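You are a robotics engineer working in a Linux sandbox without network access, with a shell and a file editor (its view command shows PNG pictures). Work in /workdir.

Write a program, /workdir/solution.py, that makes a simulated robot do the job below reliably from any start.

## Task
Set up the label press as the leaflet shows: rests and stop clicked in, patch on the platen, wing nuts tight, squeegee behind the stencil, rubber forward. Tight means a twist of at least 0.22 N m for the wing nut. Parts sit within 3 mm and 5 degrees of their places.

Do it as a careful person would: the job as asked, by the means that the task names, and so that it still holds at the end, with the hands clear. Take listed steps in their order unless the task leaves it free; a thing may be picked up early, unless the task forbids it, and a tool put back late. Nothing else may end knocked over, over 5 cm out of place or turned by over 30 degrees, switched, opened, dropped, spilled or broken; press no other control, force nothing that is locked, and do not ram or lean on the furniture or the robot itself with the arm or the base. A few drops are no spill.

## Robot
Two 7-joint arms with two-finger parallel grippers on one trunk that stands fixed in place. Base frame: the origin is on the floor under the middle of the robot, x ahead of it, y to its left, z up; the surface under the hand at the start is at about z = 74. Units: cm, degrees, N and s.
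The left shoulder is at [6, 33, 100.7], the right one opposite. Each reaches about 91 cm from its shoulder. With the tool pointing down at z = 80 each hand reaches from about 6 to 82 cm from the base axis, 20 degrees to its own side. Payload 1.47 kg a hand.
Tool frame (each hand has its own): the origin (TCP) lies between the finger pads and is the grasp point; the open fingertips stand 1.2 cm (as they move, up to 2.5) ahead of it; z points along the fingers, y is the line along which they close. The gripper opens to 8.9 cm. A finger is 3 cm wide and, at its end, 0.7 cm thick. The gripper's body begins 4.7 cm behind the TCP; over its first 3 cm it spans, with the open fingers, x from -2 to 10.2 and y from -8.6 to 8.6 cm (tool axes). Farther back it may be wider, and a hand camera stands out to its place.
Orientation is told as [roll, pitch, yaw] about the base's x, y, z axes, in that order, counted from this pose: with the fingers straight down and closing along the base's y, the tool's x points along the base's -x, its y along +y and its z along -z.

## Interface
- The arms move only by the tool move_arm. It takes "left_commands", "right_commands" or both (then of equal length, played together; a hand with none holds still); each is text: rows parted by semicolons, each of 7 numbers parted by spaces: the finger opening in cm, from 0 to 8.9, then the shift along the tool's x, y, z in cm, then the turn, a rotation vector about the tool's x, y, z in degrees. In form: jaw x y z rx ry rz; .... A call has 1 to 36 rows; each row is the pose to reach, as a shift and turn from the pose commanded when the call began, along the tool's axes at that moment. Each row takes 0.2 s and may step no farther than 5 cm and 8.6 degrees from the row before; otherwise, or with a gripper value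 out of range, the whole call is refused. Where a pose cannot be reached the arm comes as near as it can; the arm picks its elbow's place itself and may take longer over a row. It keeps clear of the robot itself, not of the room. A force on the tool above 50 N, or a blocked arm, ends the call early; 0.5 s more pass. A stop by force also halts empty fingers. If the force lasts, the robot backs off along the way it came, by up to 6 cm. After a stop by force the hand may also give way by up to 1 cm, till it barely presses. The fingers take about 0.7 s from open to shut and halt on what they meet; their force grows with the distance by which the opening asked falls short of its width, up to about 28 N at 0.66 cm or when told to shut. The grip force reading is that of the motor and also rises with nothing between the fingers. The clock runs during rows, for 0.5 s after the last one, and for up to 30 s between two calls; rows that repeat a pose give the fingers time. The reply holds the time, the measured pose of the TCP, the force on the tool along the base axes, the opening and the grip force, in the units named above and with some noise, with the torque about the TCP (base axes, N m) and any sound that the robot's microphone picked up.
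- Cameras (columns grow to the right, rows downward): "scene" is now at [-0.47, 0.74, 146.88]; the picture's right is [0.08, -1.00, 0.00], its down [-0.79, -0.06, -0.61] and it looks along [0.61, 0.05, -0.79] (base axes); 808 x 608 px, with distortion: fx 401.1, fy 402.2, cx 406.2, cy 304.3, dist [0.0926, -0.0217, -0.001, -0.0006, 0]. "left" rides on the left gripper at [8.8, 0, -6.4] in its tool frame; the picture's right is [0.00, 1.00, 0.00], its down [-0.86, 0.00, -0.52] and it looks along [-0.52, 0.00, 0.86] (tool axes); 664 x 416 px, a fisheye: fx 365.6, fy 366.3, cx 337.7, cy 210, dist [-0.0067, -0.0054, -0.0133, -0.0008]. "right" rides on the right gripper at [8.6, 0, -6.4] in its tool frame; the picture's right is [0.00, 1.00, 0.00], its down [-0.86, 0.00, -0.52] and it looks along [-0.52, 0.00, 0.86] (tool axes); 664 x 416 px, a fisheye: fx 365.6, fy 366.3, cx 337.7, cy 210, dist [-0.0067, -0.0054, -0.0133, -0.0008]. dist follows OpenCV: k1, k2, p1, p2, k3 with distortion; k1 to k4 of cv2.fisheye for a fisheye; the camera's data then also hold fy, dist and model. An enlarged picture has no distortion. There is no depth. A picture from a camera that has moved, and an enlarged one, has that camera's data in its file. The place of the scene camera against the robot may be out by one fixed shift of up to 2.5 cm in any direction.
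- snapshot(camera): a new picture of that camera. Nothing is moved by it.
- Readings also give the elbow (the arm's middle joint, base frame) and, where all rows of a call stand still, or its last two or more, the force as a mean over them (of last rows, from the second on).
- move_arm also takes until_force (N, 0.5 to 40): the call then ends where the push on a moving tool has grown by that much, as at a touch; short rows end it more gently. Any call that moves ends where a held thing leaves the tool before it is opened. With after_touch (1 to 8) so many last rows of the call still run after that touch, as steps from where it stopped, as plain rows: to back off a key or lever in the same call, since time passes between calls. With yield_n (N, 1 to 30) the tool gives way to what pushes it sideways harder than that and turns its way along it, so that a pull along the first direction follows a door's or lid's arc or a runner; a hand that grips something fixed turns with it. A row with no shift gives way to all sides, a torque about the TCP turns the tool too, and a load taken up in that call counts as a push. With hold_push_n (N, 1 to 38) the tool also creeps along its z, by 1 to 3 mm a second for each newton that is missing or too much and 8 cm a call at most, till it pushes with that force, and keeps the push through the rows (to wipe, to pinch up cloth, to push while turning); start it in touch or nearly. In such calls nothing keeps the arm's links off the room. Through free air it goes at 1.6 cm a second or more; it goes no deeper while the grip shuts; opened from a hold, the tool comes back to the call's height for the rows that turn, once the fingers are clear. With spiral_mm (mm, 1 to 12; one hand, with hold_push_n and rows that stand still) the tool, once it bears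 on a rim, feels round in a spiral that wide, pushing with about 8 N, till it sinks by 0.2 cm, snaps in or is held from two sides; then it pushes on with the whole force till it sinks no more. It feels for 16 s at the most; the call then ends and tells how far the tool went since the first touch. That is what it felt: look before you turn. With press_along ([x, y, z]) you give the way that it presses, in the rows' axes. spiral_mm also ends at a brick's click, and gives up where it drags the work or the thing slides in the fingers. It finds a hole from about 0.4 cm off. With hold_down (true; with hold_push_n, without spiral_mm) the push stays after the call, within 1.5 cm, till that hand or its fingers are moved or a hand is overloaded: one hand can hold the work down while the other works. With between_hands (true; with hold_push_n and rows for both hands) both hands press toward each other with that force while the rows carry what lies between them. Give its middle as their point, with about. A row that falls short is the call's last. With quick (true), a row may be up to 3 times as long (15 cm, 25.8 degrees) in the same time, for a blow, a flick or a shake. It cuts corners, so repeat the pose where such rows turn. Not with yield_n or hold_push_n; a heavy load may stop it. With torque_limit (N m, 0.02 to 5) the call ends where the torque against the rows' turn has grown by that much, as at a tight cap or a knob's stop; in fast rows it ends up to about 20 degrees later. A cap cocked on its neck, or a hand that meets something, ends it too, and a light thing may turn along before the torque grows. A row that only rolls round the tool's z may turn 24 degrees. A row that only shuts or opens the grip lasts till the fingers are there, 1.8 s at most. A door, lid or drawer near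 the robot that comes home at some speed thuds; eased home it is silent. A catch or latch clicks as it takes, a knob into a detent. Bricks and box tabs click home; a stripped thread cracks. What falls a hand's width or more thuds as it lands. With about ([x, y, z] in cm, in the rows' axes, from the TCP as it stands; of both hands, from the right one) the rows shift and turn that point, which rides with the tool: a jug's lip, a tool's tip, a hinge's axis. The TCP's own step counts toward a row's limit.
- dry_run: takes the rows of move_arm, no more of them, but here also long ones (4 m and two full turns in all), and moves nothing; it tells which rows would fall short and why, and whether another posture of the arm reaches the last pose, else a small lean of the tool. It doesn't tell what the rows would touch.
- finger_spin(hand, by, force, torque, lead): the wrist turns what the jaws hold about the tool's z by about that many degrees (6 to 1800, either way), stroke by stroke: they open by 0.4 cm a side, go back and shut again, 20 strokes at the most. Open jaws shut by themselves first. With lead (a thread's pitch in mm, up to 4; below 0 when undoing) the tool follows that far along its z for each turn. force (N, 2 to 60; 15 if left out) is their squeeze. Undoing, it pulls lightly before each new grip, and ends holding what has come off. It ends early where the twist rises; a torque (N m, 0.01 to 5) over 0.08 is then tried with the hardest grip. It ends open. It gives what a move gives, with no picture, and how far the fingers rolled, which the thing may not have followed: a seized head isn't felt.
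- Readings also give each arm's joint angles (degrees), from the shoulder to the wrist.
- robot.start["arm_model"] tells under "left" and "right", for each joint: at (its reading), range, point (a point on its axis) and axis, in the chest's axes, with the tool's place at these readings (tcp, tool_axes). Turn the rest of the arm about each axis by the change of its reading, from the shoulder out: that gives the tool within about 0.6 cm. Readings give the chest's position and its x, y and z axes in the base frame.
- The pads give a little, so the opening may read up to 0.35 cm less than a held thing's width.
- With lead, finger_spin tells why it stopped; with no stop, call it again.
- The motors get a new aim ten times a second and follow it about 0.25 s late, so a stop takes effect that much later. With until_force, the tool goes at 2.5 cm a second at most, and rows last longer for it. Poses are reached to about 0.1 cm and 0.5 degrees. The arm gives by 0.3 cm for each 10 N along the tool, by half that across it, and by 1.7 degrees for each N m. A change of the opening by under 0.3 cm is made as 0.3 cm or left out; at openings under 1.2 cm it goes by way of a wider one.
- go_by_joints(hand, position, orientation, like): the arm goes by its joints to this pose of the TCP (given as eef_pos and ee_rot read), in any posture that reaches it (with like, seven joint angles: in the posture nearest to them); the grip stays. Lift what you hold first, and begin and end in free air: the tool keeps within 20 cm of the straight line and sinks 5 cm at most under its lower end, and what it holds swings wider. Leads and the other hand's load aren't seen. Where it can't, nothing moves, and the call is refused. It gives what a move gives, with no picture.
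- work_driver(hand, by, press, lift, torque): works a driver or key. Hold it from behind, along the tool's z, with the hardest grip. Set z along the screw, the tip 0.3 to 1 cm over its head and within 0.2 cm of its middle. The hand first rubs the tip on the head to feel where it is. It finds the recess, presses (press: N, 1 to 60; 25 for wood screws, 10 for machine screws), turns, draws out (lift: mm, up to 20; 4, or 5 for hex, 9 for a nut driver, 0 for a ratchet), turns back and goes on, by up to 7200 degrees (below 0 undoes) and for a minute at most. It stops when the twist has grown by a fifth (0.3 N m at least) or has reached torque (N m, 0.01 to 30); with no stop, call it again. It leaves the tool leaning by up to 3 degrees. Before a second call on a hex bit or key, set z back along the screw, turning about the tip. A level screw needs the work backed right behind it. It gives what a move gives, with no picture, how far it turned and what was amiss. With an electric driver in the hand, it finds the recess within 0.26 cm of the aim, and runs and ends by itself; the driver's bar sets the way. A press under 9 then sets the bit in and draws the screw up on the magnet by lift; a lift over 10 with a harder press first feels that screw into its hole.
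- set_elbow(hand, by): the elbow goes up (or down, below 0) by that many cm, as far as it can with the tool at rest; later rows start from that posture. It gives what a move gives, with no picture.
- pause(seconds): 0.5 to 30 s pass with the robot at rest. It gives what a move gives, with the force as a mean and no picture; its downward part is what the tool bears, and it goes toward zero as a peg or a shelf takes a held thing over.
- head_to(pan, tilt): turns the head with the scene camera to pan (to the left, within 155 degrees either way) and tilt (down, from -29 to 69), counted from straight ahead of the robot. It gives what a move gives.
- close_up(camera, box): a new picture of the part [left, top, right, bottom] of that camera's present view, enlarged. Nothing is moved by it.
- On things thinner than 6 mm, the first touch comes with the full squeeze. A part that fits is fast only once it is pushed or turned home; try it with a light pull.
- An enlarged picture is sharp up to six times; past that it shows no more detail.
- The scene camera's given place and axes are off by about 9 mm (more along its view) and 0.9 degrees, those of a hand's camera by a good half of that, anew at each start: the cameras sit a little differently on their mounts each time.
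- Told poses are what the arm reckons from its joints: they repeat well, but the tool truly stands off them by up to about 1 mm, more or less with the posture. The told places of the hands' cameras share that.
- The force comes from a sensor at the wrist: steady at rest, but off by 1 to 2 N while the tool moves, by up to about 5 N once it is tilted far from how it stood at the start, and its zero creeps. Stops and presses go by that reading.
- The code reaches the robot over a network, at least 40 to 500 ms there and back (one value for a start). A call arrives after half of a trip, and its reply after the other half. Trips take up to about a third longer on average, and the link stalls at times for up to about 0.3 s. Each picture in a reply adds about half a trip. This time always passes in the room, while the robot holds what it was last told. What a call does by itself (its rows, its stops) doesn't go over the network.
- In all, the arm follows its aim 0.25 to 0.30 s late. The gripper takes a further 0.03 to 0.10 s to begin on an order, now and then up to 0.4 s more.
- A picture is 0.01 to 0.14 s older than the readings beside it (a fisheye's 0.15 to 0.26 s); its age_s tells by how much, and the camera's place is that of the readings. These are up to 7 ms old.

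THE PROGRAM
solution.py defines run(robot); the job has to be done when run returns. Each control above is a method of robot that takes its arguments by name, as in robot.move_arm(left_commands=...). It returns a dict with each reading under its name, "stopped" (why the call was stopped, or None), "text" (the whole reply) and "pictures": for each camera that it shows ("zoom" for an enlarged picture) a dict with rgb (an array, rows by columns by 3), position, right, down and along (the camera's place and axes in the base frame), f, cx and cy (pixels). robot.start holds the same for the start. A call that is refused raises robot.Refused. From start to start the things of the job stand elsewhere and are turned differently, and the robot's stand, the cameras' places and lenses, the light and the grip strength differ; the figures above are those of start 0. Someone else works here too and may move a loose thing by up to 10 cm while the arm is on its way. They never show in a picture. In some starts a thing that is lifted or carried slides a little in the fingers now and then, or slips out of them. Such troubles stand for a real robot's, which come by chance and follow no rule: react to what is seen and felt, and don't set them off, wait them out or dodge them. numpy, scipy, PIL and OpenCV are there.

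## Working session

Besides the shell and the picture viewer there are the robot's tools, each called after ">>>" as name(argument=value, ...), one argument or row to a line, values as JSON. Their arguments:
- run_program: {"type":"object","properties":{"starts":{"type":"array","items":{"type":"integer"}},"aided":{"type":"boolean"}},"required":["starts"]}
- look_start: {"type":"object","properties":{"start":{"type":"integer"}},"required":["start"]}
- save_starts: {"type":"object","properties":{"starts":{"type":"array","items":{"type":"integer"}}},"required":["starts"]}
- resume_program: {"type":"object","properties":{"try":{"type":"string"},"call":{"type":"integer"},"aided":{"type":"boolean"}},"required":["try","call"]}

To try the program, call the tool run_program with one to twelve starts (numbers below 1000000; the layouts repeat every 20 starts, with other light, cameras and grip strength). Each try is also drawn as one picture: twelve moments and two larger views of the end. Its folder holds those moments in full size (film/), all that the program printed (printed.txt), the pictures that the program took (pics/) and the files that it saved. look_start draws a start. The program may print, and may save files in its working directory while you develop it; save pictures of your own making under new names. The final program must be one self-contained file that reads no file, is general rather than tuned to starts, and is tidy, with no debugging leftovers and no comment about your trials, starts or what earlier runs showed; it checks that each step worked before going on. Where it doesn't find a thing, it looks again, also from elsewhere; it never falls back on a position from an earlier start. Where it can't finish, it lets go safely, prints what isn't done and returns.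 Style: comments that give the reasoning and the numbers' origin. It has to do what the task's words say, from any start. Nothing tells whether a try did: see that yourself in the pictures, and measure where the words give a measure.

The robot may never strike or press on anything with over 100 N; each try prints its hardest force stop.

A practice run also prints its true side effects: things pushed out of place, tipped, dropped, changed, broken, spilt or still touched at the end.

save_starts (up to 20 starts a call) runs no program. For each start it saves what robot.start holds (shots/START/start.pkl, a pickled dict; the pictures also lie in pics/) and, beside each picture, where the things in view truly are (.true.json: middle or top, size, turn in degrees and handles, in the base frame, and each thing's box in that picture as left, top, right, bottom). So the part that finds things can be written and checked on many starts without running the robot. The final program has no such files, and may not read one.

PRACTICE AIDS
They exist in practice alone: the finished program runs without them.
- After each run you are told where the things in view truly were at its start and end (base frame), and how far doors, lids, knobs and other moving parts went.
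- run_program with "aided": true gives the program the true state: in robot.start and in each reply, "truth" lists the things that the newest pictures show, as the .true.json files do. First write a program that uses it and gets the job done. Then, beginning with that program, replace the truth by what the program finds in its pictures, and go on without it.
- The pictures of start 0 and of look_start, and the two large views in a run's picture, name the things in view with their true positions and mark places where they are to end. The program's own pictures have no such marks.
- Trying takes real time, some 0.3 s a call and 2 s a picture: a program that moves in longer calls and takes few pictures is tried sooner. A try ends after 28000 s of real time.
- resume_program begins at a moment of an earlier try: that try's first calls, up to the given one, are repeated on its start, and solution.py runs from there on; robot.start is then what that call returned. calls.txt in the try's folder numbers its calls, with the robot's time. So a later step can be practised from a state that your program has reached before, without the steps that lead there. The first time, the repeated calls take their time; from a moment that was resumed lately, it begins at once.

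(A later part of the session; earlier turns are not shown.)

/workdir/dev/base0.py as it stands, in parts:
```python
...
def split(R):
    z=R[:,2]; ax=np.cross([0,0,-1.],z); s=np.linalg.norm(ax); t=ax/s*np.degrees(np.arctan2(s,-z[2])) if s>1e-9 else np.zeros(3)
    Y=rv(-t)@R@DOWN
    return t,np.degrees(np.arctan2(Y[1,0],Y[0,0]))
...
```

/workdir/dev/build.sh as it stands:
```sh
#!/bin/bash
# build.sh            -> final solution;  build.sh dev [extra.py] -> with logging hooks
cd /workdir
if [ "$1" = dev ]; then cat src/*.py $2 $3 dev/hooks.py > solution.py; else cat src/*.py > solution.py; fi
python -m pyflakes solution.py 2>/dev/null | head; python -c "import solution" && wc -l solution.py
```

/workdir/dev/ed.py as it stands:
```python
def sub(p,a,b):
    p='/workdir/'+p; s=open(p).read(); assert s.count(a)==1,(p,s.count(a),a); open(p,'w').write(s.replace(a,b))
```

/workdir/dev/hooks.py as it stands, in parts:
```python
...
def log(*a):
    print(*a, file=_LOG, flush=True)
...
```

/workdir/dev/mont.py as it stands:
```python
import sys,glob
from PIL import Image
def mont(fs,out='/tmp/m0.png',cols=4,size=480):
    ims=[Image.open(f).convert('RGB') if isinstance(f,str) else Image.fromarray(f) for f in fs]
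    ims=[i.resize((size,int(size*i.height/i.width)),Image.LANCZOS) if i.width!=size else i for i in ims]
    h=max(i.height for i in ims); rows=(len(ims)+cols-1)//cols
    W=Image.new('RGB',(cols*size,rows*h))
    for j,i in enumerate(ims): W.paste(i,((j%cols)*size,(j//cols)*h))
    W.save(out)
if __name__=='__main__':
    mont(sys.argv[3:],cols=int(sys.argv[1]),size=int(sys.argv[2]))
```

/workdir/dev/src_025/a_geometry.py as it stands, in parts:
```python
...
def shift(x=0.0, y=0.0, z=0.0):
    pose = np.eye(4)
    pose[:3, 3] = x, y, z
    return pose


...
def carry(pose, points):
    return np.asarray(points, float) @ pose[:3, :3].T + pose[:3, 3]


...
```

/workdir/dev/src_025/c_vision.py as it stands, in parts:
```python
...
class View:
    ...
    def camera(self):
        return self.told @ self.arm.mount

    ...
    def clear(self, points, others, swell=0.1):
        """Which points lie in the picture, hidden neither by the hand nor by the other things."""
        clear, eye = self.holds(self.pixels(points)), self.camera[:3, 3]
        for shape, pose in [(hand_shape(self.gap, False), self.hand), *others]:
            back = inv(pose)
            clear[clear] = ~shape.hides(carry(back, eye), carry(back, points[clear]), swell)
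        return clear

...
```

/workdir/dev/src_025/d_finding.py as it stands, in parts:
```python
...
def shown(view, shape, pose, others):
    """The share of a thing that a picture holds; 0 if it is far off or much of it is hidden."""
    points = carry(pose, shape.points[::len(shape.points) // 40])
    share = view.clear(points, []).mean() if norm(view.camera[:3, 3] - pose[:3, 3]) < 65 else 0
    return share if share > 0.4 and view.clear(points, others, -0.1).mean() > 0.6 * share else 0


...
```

```bash
cd /workdir; for r in 027_start701 027_start708; do grep -n "CHECK\|TROUBLE" runs/$r/log.txt | cut -c1-210; echo; done; echo ALL BAR; grep -h "CHECK bar" runs/02[0-4]*/log.txt | cut -c1-100 | head -60
```

```text
132:CHECK rest 1 score 0.80 share 0.75 miss [ 0.1  -0.05  0.    0.  ] fit vs truth [ 0.02 -0.03 -0.02] tilt 0 goal vs truth [-0.08  0.02 -0.02] tilt 0
182:CHECK rest 1 score 0.81 share 0.76 miss [0.1  0.13 0.   0.  ] fit vs truth [0.21 0.1  0.11] tilt 0 goal vs truth [ 0.11 -0.04  0.11] tilt 0
232:CHECK stop 1 score 0.78 share 0.76 miss [0.12 0.04 0.   0.  ] fit vs truth [ 0.23 -0.01  0.16] tilt 0 goal vs truth [ 0.11 -0.05  0.16] tilt 0
284:CHECK platen 1 score 0.79 share 0.74 miss [ 0.06 -0.03  0.   -0.25] fit vs truth [-0.02 -0.01  0.01] tilt 0 goal vs truth [-0.08  0.02  0.01] tilt 0
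335:CHECK patch 3 score 0.88 share 0.83 miss [ 0.11 -0.04  0.   -0.15] fit vs truth [ 0.13 -0.09  0.21] tilt 0 goal vs truth [ 0.02 -0.04  0.21] tilt 0
376:CHECK spacer 1 score 0.63 share 0.80 miss [0.03 0.01 0.   0.  ] fit vs truth [-0.05  0.03  0.03] tilt 0 goal vs truth [-0.08  0.02  0.03] tilt 0
421:CHECK spacer 1 score 0.65 share 0.84 miss [-0.01 -0.05  0.    0.  ] fit vs truth [ 0.01 -0.03  0.03] tilt 0 goal vs truth [0.02 0.02 0.03] tilt 0
463:CHECK screen 1 score 0.71 share 0.75 miss [ 0.07 -0.    0.    0.09] fit vs truth [0.04 0.02 0.03] tilt 0 goal vs truth [-0.03  0.02  0.03] tilt 0
498:CHECK bar 1 score 0.25 share 0.85 miss [ 0.03 -0.09  0.    0.02] fit vs truth [-0.05 -0.07  0.03] tilt 0 goal vs truth [-0.08  0.02  0.03] tilt 0
510:CHECK bar 3 score 0.24 share 0.81 miss [ 0.02 -0.03  0.    0.07] fit vs truth [-0.06 -0.01  0.03] tilt 0 goal vs truth [-0.08  0.02  0.03] tilt 0
511:TROUBLE the bar doesn't show at its place 
524:CHECK bar 3 score 0.24 share 0.80 miss [ 0.02 -0.03  0.    0.08] fit vs truth [-0.06 -0.01  0.03] tilt 0 goal vs truth [-0.08  0.02  0.03] tilt 0
564:CHECK bar 1 score 0.25 share 0.84 miss [ 0.06 -0.02  0.   -0.25] fit vs truth [-0.02 -0.    0.03] tilt 0 goal vs truth [-0.08  0.02  0.03] tilt 0
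576:CHECK bar 3 score 0.24 share 0.81 miss [ 0.04  0.    0.   -0.17] fit vs truth [-0.04  0.02  0.03] tilt 0 goal vs truth [-0.08  0.02  0.03] tilt 0
577:TROUBLE the bar doesn't show at its place 

124:CHECK rest 1 score 0.78 share 0.75 miss [0.03 0.07 0.   0.  ] fit vs truth [0.1  0.19 0.18] tilt 0 goal vs truth [0.07 0.12 0.18] tilt 0
170:CHECK rest 1 score 0.83 share 0.74 miss [0.13 0.05 0.   0.  ] fit vs truth [0.21 0.18 0.18] tilt 0 goal vs truth [0.08 0.12 0.18] tilt 0
218:CHECK stop 1 score 0.78 share 0.77 miss [ 0.15 -0.01  0.    0.  ] fit vs truth [0.22 0.11 0.23] tilt 0 goal vs truth [0.08 0.13 0.23] tilt 0
267:CHECK platen 1 score 0.79 share 0.81 miss [-0.01  0.03  0.   -0.18] fit vs truth [-0.06  0.04  0.01] tilt 0 goal vs truth [-0.05  0.01  0.01] tilt 0
316:CHECK patch 3 score 0.86 share 0.79 miss [0.11 0.11 0.   0.39] fit vs truth [0.08 0.14 0.28] tilt 0 goal vs truth [-0.03  0.02  0.28] tilt 0
354:CHECK spacer 1 score 0.62 share 0.80 miss [ 0.18 -0.06  0.    0.  ] fit vs truth [0.15 0.16 0.23] tilt 0 goal vs truth [-0.02  0.23  0.23] tilt 0
393:CHECK spacer 1 score 0.60 share 0.81 miss [0.08 0.06 0.   0.  ] fit vs truth [0.15 0.09 0.23] tilt 0 goal vs truth [0.07 0.03 0.23] tilt 0
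432:CHECK screen 1 score 0.71 share 0.79 miss [ 0.05 -0.03  0.    0.22] fit vs truth [ 0.05 -0.02  0.03] tilt 0 goal vs truth [0.   0.01 0.03] tilt 0
473:CHECK bar 1 score 0.26 share 0.88 miss [ 0.04 -0.01  0.    0.05] fit vs truth [-0.01  0.02  0.03] tilt 0 goal vs truth [-0.05  0.02  0.03] tilt 0
485:CHECK bar 3 score 0.26 share 0.87 miss [0.01 0.   0.   0.09] fit vs truth [-0.04  0.03  0.03] tilt 0 goal vs truth [-0.05  0.02  0.03] tilt 0
486:TROUBLE the bar doesn't show at its place 
499:CHECK bar 3 score 0.26 share 0.87 miss [0.02 0.   0.   0.1 ] fit vs truth [-0.03  0.03  0.03] tilt 0 goal vs truth [-0.05  0.02  0.03] tilt 0
542:CHECK bar 1 score 0.26 share 0.87 miss [ 0.01 -0.05  0.    0.52] fit vs truth [-0.04 -0.02  0.03] tilt 0 goal vs truth [-0.05  0.02  0.03] tilt 0
554:CHECK bar 3 score 0.26 share 0.88 miss [-0.01 -0.06  0.    0.58] fit vs truth [-0.06 -0.04  0.03] tilt 0 goal vs truth [-0.05  0.02  0.03] tilt 0
555:TROUBLE the bar doesn't show at its place 

ALL BAR
CHECK bar 1 score 0.83 share 0.85 miss [0.03 0.01 0.09] fit vs truth [0.01 0.08 0.01] tilt 0 goal vs
CHECK bar 1 score 0.81 share 0.89 miss [0.07 0.05 0.17] fit vs truth [0.03 0.05 0.07] tilt 0 goal vs
CHECK bar 1 score 0.78 share 0.87 miss [-0.05 -0.05 -0.11] fit vs truth [ 0.05 -0.12  0.05] tilt 0 g
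CHECK bar 1 score 0.83 share 0.87 miss [-0.06  0.01  0.03] fit vs truth [-0.01 -0.07  0.1 ] tilt 0 g
CHECK bar 1 score 0.78 share 0.86 miss [ 0.   -0.06  0.15] fit vs truth [ 0.02 -0.02  0.05] tilt 0 g
CHECK bar 1 score 0.81 share 0.89 miss [-0.05  0.03  0.01] fit vs truth [-0.01  0.    0.04] tilt 0 g
CHECK bar 1 score 0.82 share 0.89 miss [ 0.06  0.03 -0.08] fit vs truth [0.05 0.02 0.07] tilt 0 goal
CHECK bar 1 score 0.80 share 0.85 miss [-0.   -0.04  0.01] fit vs truth [-0.03  0.01  0.04] tilt 0 g
CHECK bar 1 score 0.84 share 0.87 miss [0.03 0.01 1.01] fit vs truth [0.07 0.07 0.08] tilt 0 goal vs
CHECK bar 1 score 0.81 share 0.89 miss [-0.08 -0.01  0.13] fit vs truth [ 0.04 -0.03  0.08] tilt 0 g
CHECK bar 1 score 0.80 share 0.89 miss [ 0.02 -0.04 -0.23] fit vs truth [ 0.02 -0.03  0.06] tilt 0 g
CHECK bar 1 score 0.84 share 0.88 miss [0.05 0.04 0.14] fit vs truth [ 0.04  0.01 -0.06] tilt 1 goal
CHECK bar 1 score 0.82 share 0.89 miss [ 0.07 -0.03  0.25] fit vs truth [-0.03 -0.05  0.04] tilt 0 g
CHECK bar 1 score 0.84 share 0.88 miss [ 0.07  0.01 -0.08] fit vs truth [ 0.03 -0.06  0.07] tilt 0 g
CHECK bar 1 score 0.78 share 0.87 miss [ 0.05 -0.09 -0.03] fit vs truth [ 0.01 -0.01  0.05] tilt 0 g
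CHECK bar 1 score 0.83 share 0.88 miss [ 0.03 -0.08  0.13] fit vs truth [-0.06 -0.15  0.05] tilt 0 g
CHECK bar 1 score 0.78 share 0.88 miss [ 0.01  0.03 -0.1 ] fit vs truth [-0.08  0.    0.07] tilt 0 g
CHECK bar 1 score 0.80 share 0.86 miss [-0.02  0.05  0.09] fit vs truth [-0.08 -0.07 -0.03] tilt 1 g
CHECK bar 1 score 0.81 share 0.87 miss [-0.04 -0.02  0.21] fit vs truth [-0.07 -0.01 -0.04] tilt 1 g
CHECK bar 1 score 0.83 share 0.88 miss [ 0.06 -0.01 -0.08] fit vs truth [-0.03 -0.03 -0.05] tilt 1 g
CHECK bar 1 score 0.81 share 0.88 miss [ 0.05 -0.03  0.    0.06] fit vs truth [-0.06 -0.07  0.05] ti
CHECK bar 3 score 0.12 share 0.34 miss [-0.06 -0.08  0.    0.14] fit vs truth [ 3.96 -0.49  0.73] ti
CHECK bar 1 score 0.78 share 0.84 miss [ 0.05  0.    0.   -0.15] fit vs truth [0.06 0.09 0.03] tilt 
CHECK bar 1 score 0.83 share 0.86 miss [ 0.11  0.02  0.   -0.02] fit vs truth [ 0.   -0.07  0.07] ti
CHECK bar 1 score 0.83 share 0.86 miss [ 0.09 -0.04  0.   -0.33] fit vs truth [ 0.02 -0.07  0.03] ti
CHECK bar 1 score 0.80 share 0.87 miss [ 0.02 -0.09  0.   -0.17] fit vs truth [-0.05  0.06  0.  ] ti
CHECK bar 1 score 0.83 share 0.88 miss [0.09 0.02 0.   0.08] fit vs truth [-0.01  0.03  0.03] tilt 0
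CHECK bar 1 score 0.78 share 0.89 miss [ 0.09 -0.05  0.    0.17] fit vs truth [0.05 0.01 0.03] tilt 
```

```bash
cd /workdir; python - <<'E'
import sys; sys.path.insert(0,'dev')
from ed import sub
sub('src/d_finding.py','''    """The share of a thing that a picture holds; 0 if it is far off or much of it is hidden."""
    points = carry(pose, shape.points[::len(shape.points) // 40])
    share = view.clear(points, []).mean() if norm(view.camera[:3, 3] - pose[:3, 3]) < 65 else 0
    return share if share > 0.4 and view.clear(points, others, -0.1).mean() > 0.6 * share else 0
''','''    """The share of a thing that a picture holds; 0 if it is far off or much of it is hidden. The
    two arms' heights differ by up to 0.3 cm, so it is lifted that far off what it stands on."""
    points = carry(shift(z=0.3) @ pose, shape.points[::len(shape.points) // 40])
    share = view.clear(points, []).mean() if norm(view.camera[:3, 3] - pose[:3, 3]) < 65 else 0
    return share if share > 0.4 and view.clear(points, others, -0.1).mean() > 0.6 * share else 0
''')
E
cat dev/t16.py dev/vw.py; for s in 701 706 708; do ls runs/026_start$s/pics | grep zoom.png | tr '\n' ' ' | sed 's/_zoom.png//g' | cut -c1-520; echo; done
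```

```text
from t10 import *
import re
from multiprocessing import Pool
for f in ('i_handling','j_steps'): exec(compile(open(f'/workdir/src/{f}.py').read(),f,'exec'),G)
globals().update({k:v for k,v in G.items() if not k.startswith('__')})
PL={'patch':(-15.1,0,3.6),'squeegee':(-9.2,0,4.45)}
def one(run):
    out=[]; V,get=views(run); L=open(f'/workdir/runs/{run}/log.txt').read().split('\n'); idx={v['n']:i for i,v in enumerate(V)}; last=None
    for l in L:
        m=re.match(r'\s*#(\d+) picture',l)
        if m: last=int(m.group(1))
        m=re.match(r'CHECK (patch|squeegee) 3 ',l)
        if m:
            name=m.group(1); W=[get(idx[last]-k) for k in (2,1,0)]; w=W[-1]; b=bench_at(w.d); w.arm.load=None
            b.things=[t for t in b.things if t.name!=name]; P0=w.arm.press
            tp=np.array([round((b.press[0,3]-4.6)/5)*5+4.6,round(b.press[1,3]/5)*5])
            e=truth_of([w],name)[0]; true=np.array(e['centre'][:2])-tp-PL[name][:2]
            t=Thing(name,P0@shift(*PL[name])); pose,sc,sh=refit(b,t,W,.2)
            out.append(f"{name[:3]} {run[-3:]} {w.d['side'][0]} {true} {six_of(inv(t.pose)@pose)[[0,1,2,5]]} {sc:.2f} {sh:.2f} {shows_in_place(b,t,W)}")
    return out
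if __name__=='__main__':
    runs=[r.split('/')[-1] for p in sys.argv[1:] for r in sorted(glob.glob(f'/workdir/runs/{p}*'))]
    print('\n'.join(sorted(x for o in Pool(2).map(one,runs) for x in o)))
import pickle,glob,sys,types
sys.path.insert(0,'/workdir/dev')
from lab import *
from PIL import Image
def views(run):
    V=pickle.load(open(f'/workdir/runs/{run}/views.pkl','rb')); P=sorted(glob.glob(f'/workdir/runs/{run}/pics/*_zoom.png'),key=lambda p:int(p.split('/')[-1].split('_')[0]))
    P=P[len(P)-len(V):]
    def get(i):
        v=V[i]; a=types.SimpleNamespace(side=v['side'],mount=v['mount'],pose=v['pose'],gap=v['gap'],table_tones=v['tones'],press=v['press'],grip=v['grip'])
        T=v['told']; w=View(dict(rgb=np.array(Image.open(P[i]).convert('RGB')),f=v['f'],cx=v['centre'][0],cy=v['centre'][1],position=T[:3,3],right=T[:3,0],down=T[:3,1],along=T[:3,2]),a); w.d=v; return w
    return V,get
def crop(v,p,r=6,g=.6):
    u=v.pixels(np.array(p,float)); h=int(r*v.focal/norm(v.camera[:3,3]-p))
    return (255*(cv2.getRectSubPix(v.rgb,(2*h,2*h),tuple(map(float,u)))/255.)**g).astype('uint8')
008 014 019 028 034 039 044 049 054 059 073 078 084 090 1001 1006 110 119 125 135 144 151 159 179 184 189 196 203 211 231 235 240 247 253 262 281 285 291 298 307 317 326 330 334 342 349 359 365 370 380 385 390 396 403 412 421 425 433 448 452 456 467 474 481 490 496 500 506 513 521 530 535 540 544 550 556 567 572 576 581 587 591 596 603 607 612 617 623 629 638 643 647 652 658 662 668 674 678 683 688 694 701 709 714 718 723 729 733 739 745 749 754 759 765 771 779 784 788 793 799 803 808 814 819 824 829 835 841 850 85

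010 016 021 030 036 041 047 052 057 062 074 079 085 090 104 112 117 122 129 137 145 162 167 172 180 188 195 213 217 223 232 238 246 264 270 274 281 289 296 305 309 313 322 329 340 344 349 354 360 364 377 381 386 395 401 407 416 424 428 434 440 446 456 464 468 472 481 487 498 502 507 511 518 525 533 541 545 550 556 564 659 663 667 676 684 697 701 706 712 720 807 812 816 823 831 842 846 851 860 864 868 

010 016 021 030 036 041 047 052 057 063 075 080 085 091 105 113 118 123 130 138 146 162 166 172 178 186 196 216 220 224 232 238 246 264 270 274 281 289 296 305 309 314 321 329 340 344 348 354 358 363 370 377 385 390 394 398 413 417 422 426 433 440 450 458 462 466 474 480 489 497 502 506 512 518 529 534 538 543 549 553 559 565 569 574 580 586 592 600 605 609 615 621 625 630 636 640 646 651 659 665 672 678 682 687 693 697 702 708 712 718 723 729 735 745 750 754 759 765 769 774 780 785 790 795 801 807 815 820 825 830 
```

```bash
cd /workdir; P=runs/026_start701/pics; Q=runs/026_start708/pics; python dev/mont.py 5 320 $P/{421,425,433,448,452}_zoom.png $Q/{390,394,398,413,417}_zoom.png; sed 's/PL={.*/PL={"patch":(-15.1,0,3.6),"squeegee":(-9.2,0,4.45),"bar":(-4,0,6.1)}/; s/(patch|squeegee)/(patch|squeegee|bar)/' dev/t16.py > dev/t19.py; cd dev; python t19.py 027 023
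```

```text
bar 701 l [0. 0.] [ 0.02 -0.03  0.02  0.07] 0.81 0.80 True
bar 701 l [0. 0.] [ 0.02 -0.04  0.02  0.09] 0.81 0.80 True
bar 701 l [0. 0.] [ 0.04 -0.    0.03 -0.16] 0.81 0.81 True
bar 708 l [0. 0.] [ 0.01 -0.    0.03  0.09] 0.82 0.87 True
bar 708 l [0. 0.] [-0.01 -0.06  0.    0.58] 0.80 0.88 True
bar 708 l [0. 0.] [0.02 0.   0.01 0.09] 0.82 0.87 True
pat 500 l [ 0.  -0.1] [ 0.05 -0.07  0.    0.02] 0.90 0.88 True
pat 500 r [ 0.  -0.1] [ 0.06 -0.12  0.    0.05] 0.88 0.84 True
pat 501 l [ 0.1 -0.4] [ 0.13 -0.43  0.   -0.21] 0.88 0.84 False
pat 501 l [ 0.1 -0.4] [ 0.14 -0.38  0.   -0.43] 0.89 0.83 False
pat 501 l [-0.1 -0.1] [-0.03 -0.12  0.    0.19] 0.87 0.79 True
pat 501 r [-0.1 -0.1] [-0.05 -0.12  0.    0.32] 0.89 0.86 True
pat 503 l [ 0.1 -0.1] [ 0.11 -0.15  0.   -0.04] 0.88 0.85 True
pat 503 r [ 0.1 -0.1] [ 0.1  -0.1   0.   -0.02] 0.89 0.88 True
pat 507 l [0.1 0. ] [ 0.14  0.09  0.   -0.28] 0.89 0.86 True
pat 507 r [0.1 0. ] [ 0.15  0.03  0.   -0.27] 0.89 0.84 True
pat 510 l [-0.   0.1] [0.06 0.16 0.   0.48] 0.90 0.88 True
pat 510 r [-0.   0.1] [0.08 0.11 0.   0.59] 0.88 0.83 True
pat 513 l [ 0.1 -0.4] [ 0.21 -0.44  0.    0.  ] 0.89 0.86 False
pat 513 l [ 0.1 -0.4] [ 0.21 -0.44  0.   -0.06] 0.89 0.87 False
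pat 513 l [-0.  -0.1] [-0.   -0.06  0.   -0.23] 0.89 0.83 True
pat 513 r [-0.  -0.1] [-0.01 -0.1   0.   -0.27] 0.89 0.87 True
pat 514 l [-0.   0.1] [0.03 0.11 0.   0.22] 0.88 0.85 True
pat 514 r [-0.   0.1] [0.04 0.08 0.   0.19] 0.88 0.83 True
pat 517 r [0.  0.1] [-0.01  0.07  0.    0.19] 0.88 0.83 True
pat 517 r [0.  0.1] [-0.01  0.07  0.    0.25] 0.88 0.85 True
pat 701 r [0.1 0. ] [ 0.11 -0.04  0.   -0.15] 0.88 0.83 True
pat 708 r [0.1 0.1] [0.11 0.11 0.   0.39] 0.86 0.79 True
squ 500 l [ 0.1 -0.1] [ 0.07 -0.14  0.    0.01] 0.72 0.77 True
squ 500 r [ 0.1 -0.1] [ 0.06 -0.12  0.   -0.06] 0.70 0.80 True
squ 501 l [-0.1  0.1] [-0.04  0.08  0.    0.09] 0.71 0.74 True
squ 501 l [-0.1  0.1] [-0.04  0.09  0.    0.08] 0.72 0.75 True
squ 503 l [-0.  0.] [ 0.02 -0.02  0.   -0.03] 0.70 0.75 True
squ 503 l [-0.  0.] [-0.   -0.04  0.   -0.03] 0.70 0.76 True
squ 503 r [-0.  0.] [-0.01  0.02  0.   -0.11] 0.70 0.80 True
squ 507 l [-0.  0.] [-0.04  0.06  0.   -0.23] 0.70 0.77 True
squ 507 r [-0.  0.] [-0.05  0.05  0.   -0.31] 0.71 0.81 True
squ 510 l [-0.  -0.1] [-0.02 -0.14  0.    0.  ] 0.72 0.77 True
squ 510 l [-0.  -0.1] [-0.02 -0.16  0.    0.06] 0.71 0.77 True
squ 510 l [-0.  -0.3] [-0.   -0.27  0.   -0.2 ] 0.71 0.76 False
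squ 510 l [-0.  -0.3] [-0.01 -0.26  0.   -0.2 ] 0.72 0.77 False
squ 510 l [-0.  -0.3] [-0.01 -0.28  0.   -0.11] 0.71 0.77 False
squ 513 l [-0.  -0.1] [-0.02 -0.07  0.07 -0.31] 0.69 0.76 True
squ 513 r [-0.  -0.1] [-0.03 -0.06  0.02 -0.34] 0.69 0.79 True
squ 514 l [-0.   0.1] [0.07 0.1  0.   0.05] 0.69 0.76 True
squ 514 l [-0.2  0.1] [-0.22  0.09  0.   -0.71] 0.68 0.77 False
squ 514 r [-0.   0.1] [0.05 0.12 0.   0.02] 0.68 0.78 True
squ 517 r [0. 0.] [-0.    0.02  0.    0.43] 0.69 0.78 True
squ 517 r [0. 0.] [-0.01  0.    0.    0.43] 0.70 0.79 True
```

View /tmp/m0.png

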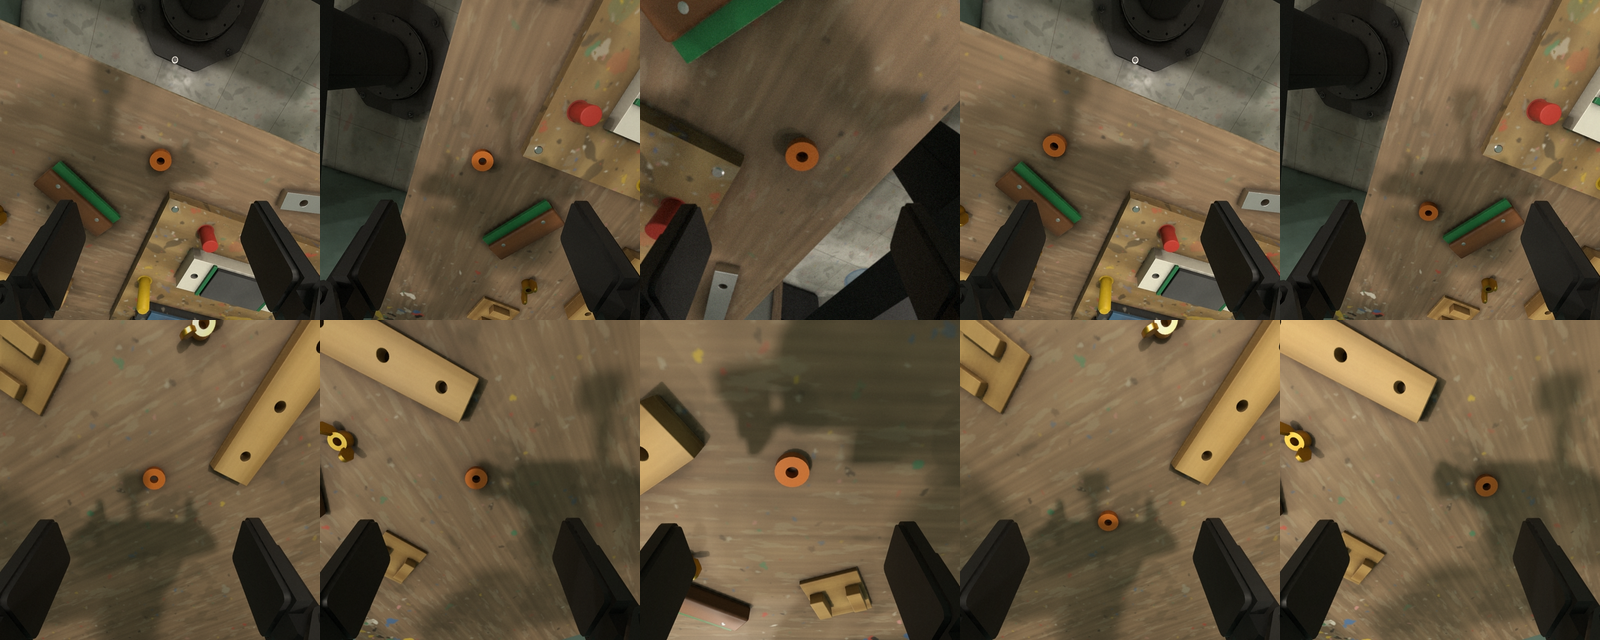

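```bash
cd /workdir; python - <<'E'
import glob,re,numpy as np
D=[]
for f in sorted(glob.glob('runs/0[12]*/log.txt')):
    c={}
    for l in open(f):
        m=re.match(r' calib (\w+) \[(.*?)\] \[(.*?)\]',l)
        if m: c[m.group(1)]=np.array(m.group(3).split(),float)
    if len(c)==2: D.append((f.split('/')[1],c['right']-c['left'],c['right'][2],c['left'][2]))
d=np.array([x[1] for x in D]); print(len(d)); np.set_printoptions(precision=2,suppress=True)
print('mean',d.mean(0),'sd',d.std(0),'max',np.abs(d).max(0))
print(np.sort(d[:,2])[[0,1,2,3,-4,-3,-2,-1]])
print('z range',np.percentile([x[2] for x in D]+[x[3] for x in D],[0,5,50,95,100]))
E
grep -n "arm.press\|bench.press" src/[ij]*.py | cut -c1-140; P=runs/026_start705/pics; ls $P | grep zoom.png | sed 's/_zoom.png//' | sort -n | tail -22 | tr '\n' ' '; echo;  ls runs/026_start706/pics | grep zoom.png | sed 's/_zoom.png//' | sort -n | tail -22 | tr '\n' ' '
```

```text
63
mean [ 0.01 -0.01 -0.    0.    0.   -0.06] sd [0.09 0.1  0.05 0.   0.   0.08] max [0.21 0.27 0.2  0.   0.   0.23]
[-0.14 -0.13 -0.1  -0.08  0.07  0.08  0.13  0.2 ]
z range [73.96 74.   74.06 74.1  74.23]
src/i_handling.py:147:    back, middle = inv(view.camera), arm.press @ shift(x=-10)
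src/i_handling.py:152:    sights = [(view, PRESS, lambda step: back @ press(step), others + [(PLATE, arm.press @ plate)]),
src/j_steps.py:14:        point = carry(bench.press @ hinged(angle), (-4.6, 0, PLATE_TOP + off))
src/j_steps.py:15:        point += 0.6 * bench.press[:3, 0] + (0, 0, fingertip(0))
src/j_steps.py:19:    arm, start = handiest(bench, bench.arms, [tool(angle, bench.press @ turn(z=yaw) @ DOWN, 1)
src/j_steps.py:31:        measure_plate(bench, bench.inspect(carry(bench.press, (-3, 0, PLATE_TOP)), 25))
src/j_steps.py:39:    goals = [bench.press @ shift(*place) @ turn(z=yaw) for yaw in yaws]
src/j_steps.py:44:    goal = measure_press(bench, arm, watch_load(arm)) @ inv(bench.press) @ goal
src/j_steps.py:71:    arm = bench.nearer(carry(bench.press, place))
src/j_steps.py:72:    part = Thing(name, arm.press @ shift(*place))
src/j_steps.py:91:        let_go(arm, arm.press @ shift(*place))
src/j_steps.py:97:    part = Thing(name, bench.press @ shift(*place))
src/j_steps.py:119:    top = carry(arm.press, (*socket, 0.7 + peg.shape.corners[:, 2].max() + fingertip(0)))
src/j_steps.py:177:    nut.pose[2, 3] = arm.press[2, 3] + THREAD_START - PITCH * (progress_of(arm) - WOUND_BACK) / 360
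src/j_steps.py:184:    point = x, y, max(z, arm.press[2, 3] + BAR_TOP) + NUT_GRIP
src/j_steps.py:217:        before, over = progress_of(arm), nut.pose[2, 3] - arm.press[2, 3] - BAR_TOP
src/j_steps.py:230:    point = (*nut.pose[:2, 3], arm.press[2, 3] + STUD_TOP + 0.2 + fingertip(WING_THICKNESS))
src/j_steps.py:249:    place = carry(bench.press, (*stud, BAR_TOP))
705 712 802 806 810 816 823 833 838 843 851 855 859 865 869 873 879 885 891 901 905 909 
564 659 663 667 676 684 697 701 706 712 720 807 812 816 823 831 842 846 851 860 864 868 
```

```bash
cd /workdir; dev/build.sh; awk 'length($0)>100' src/*.py; cp solution.py dev/solution_028.py
```

```text
2005 solution.py
```

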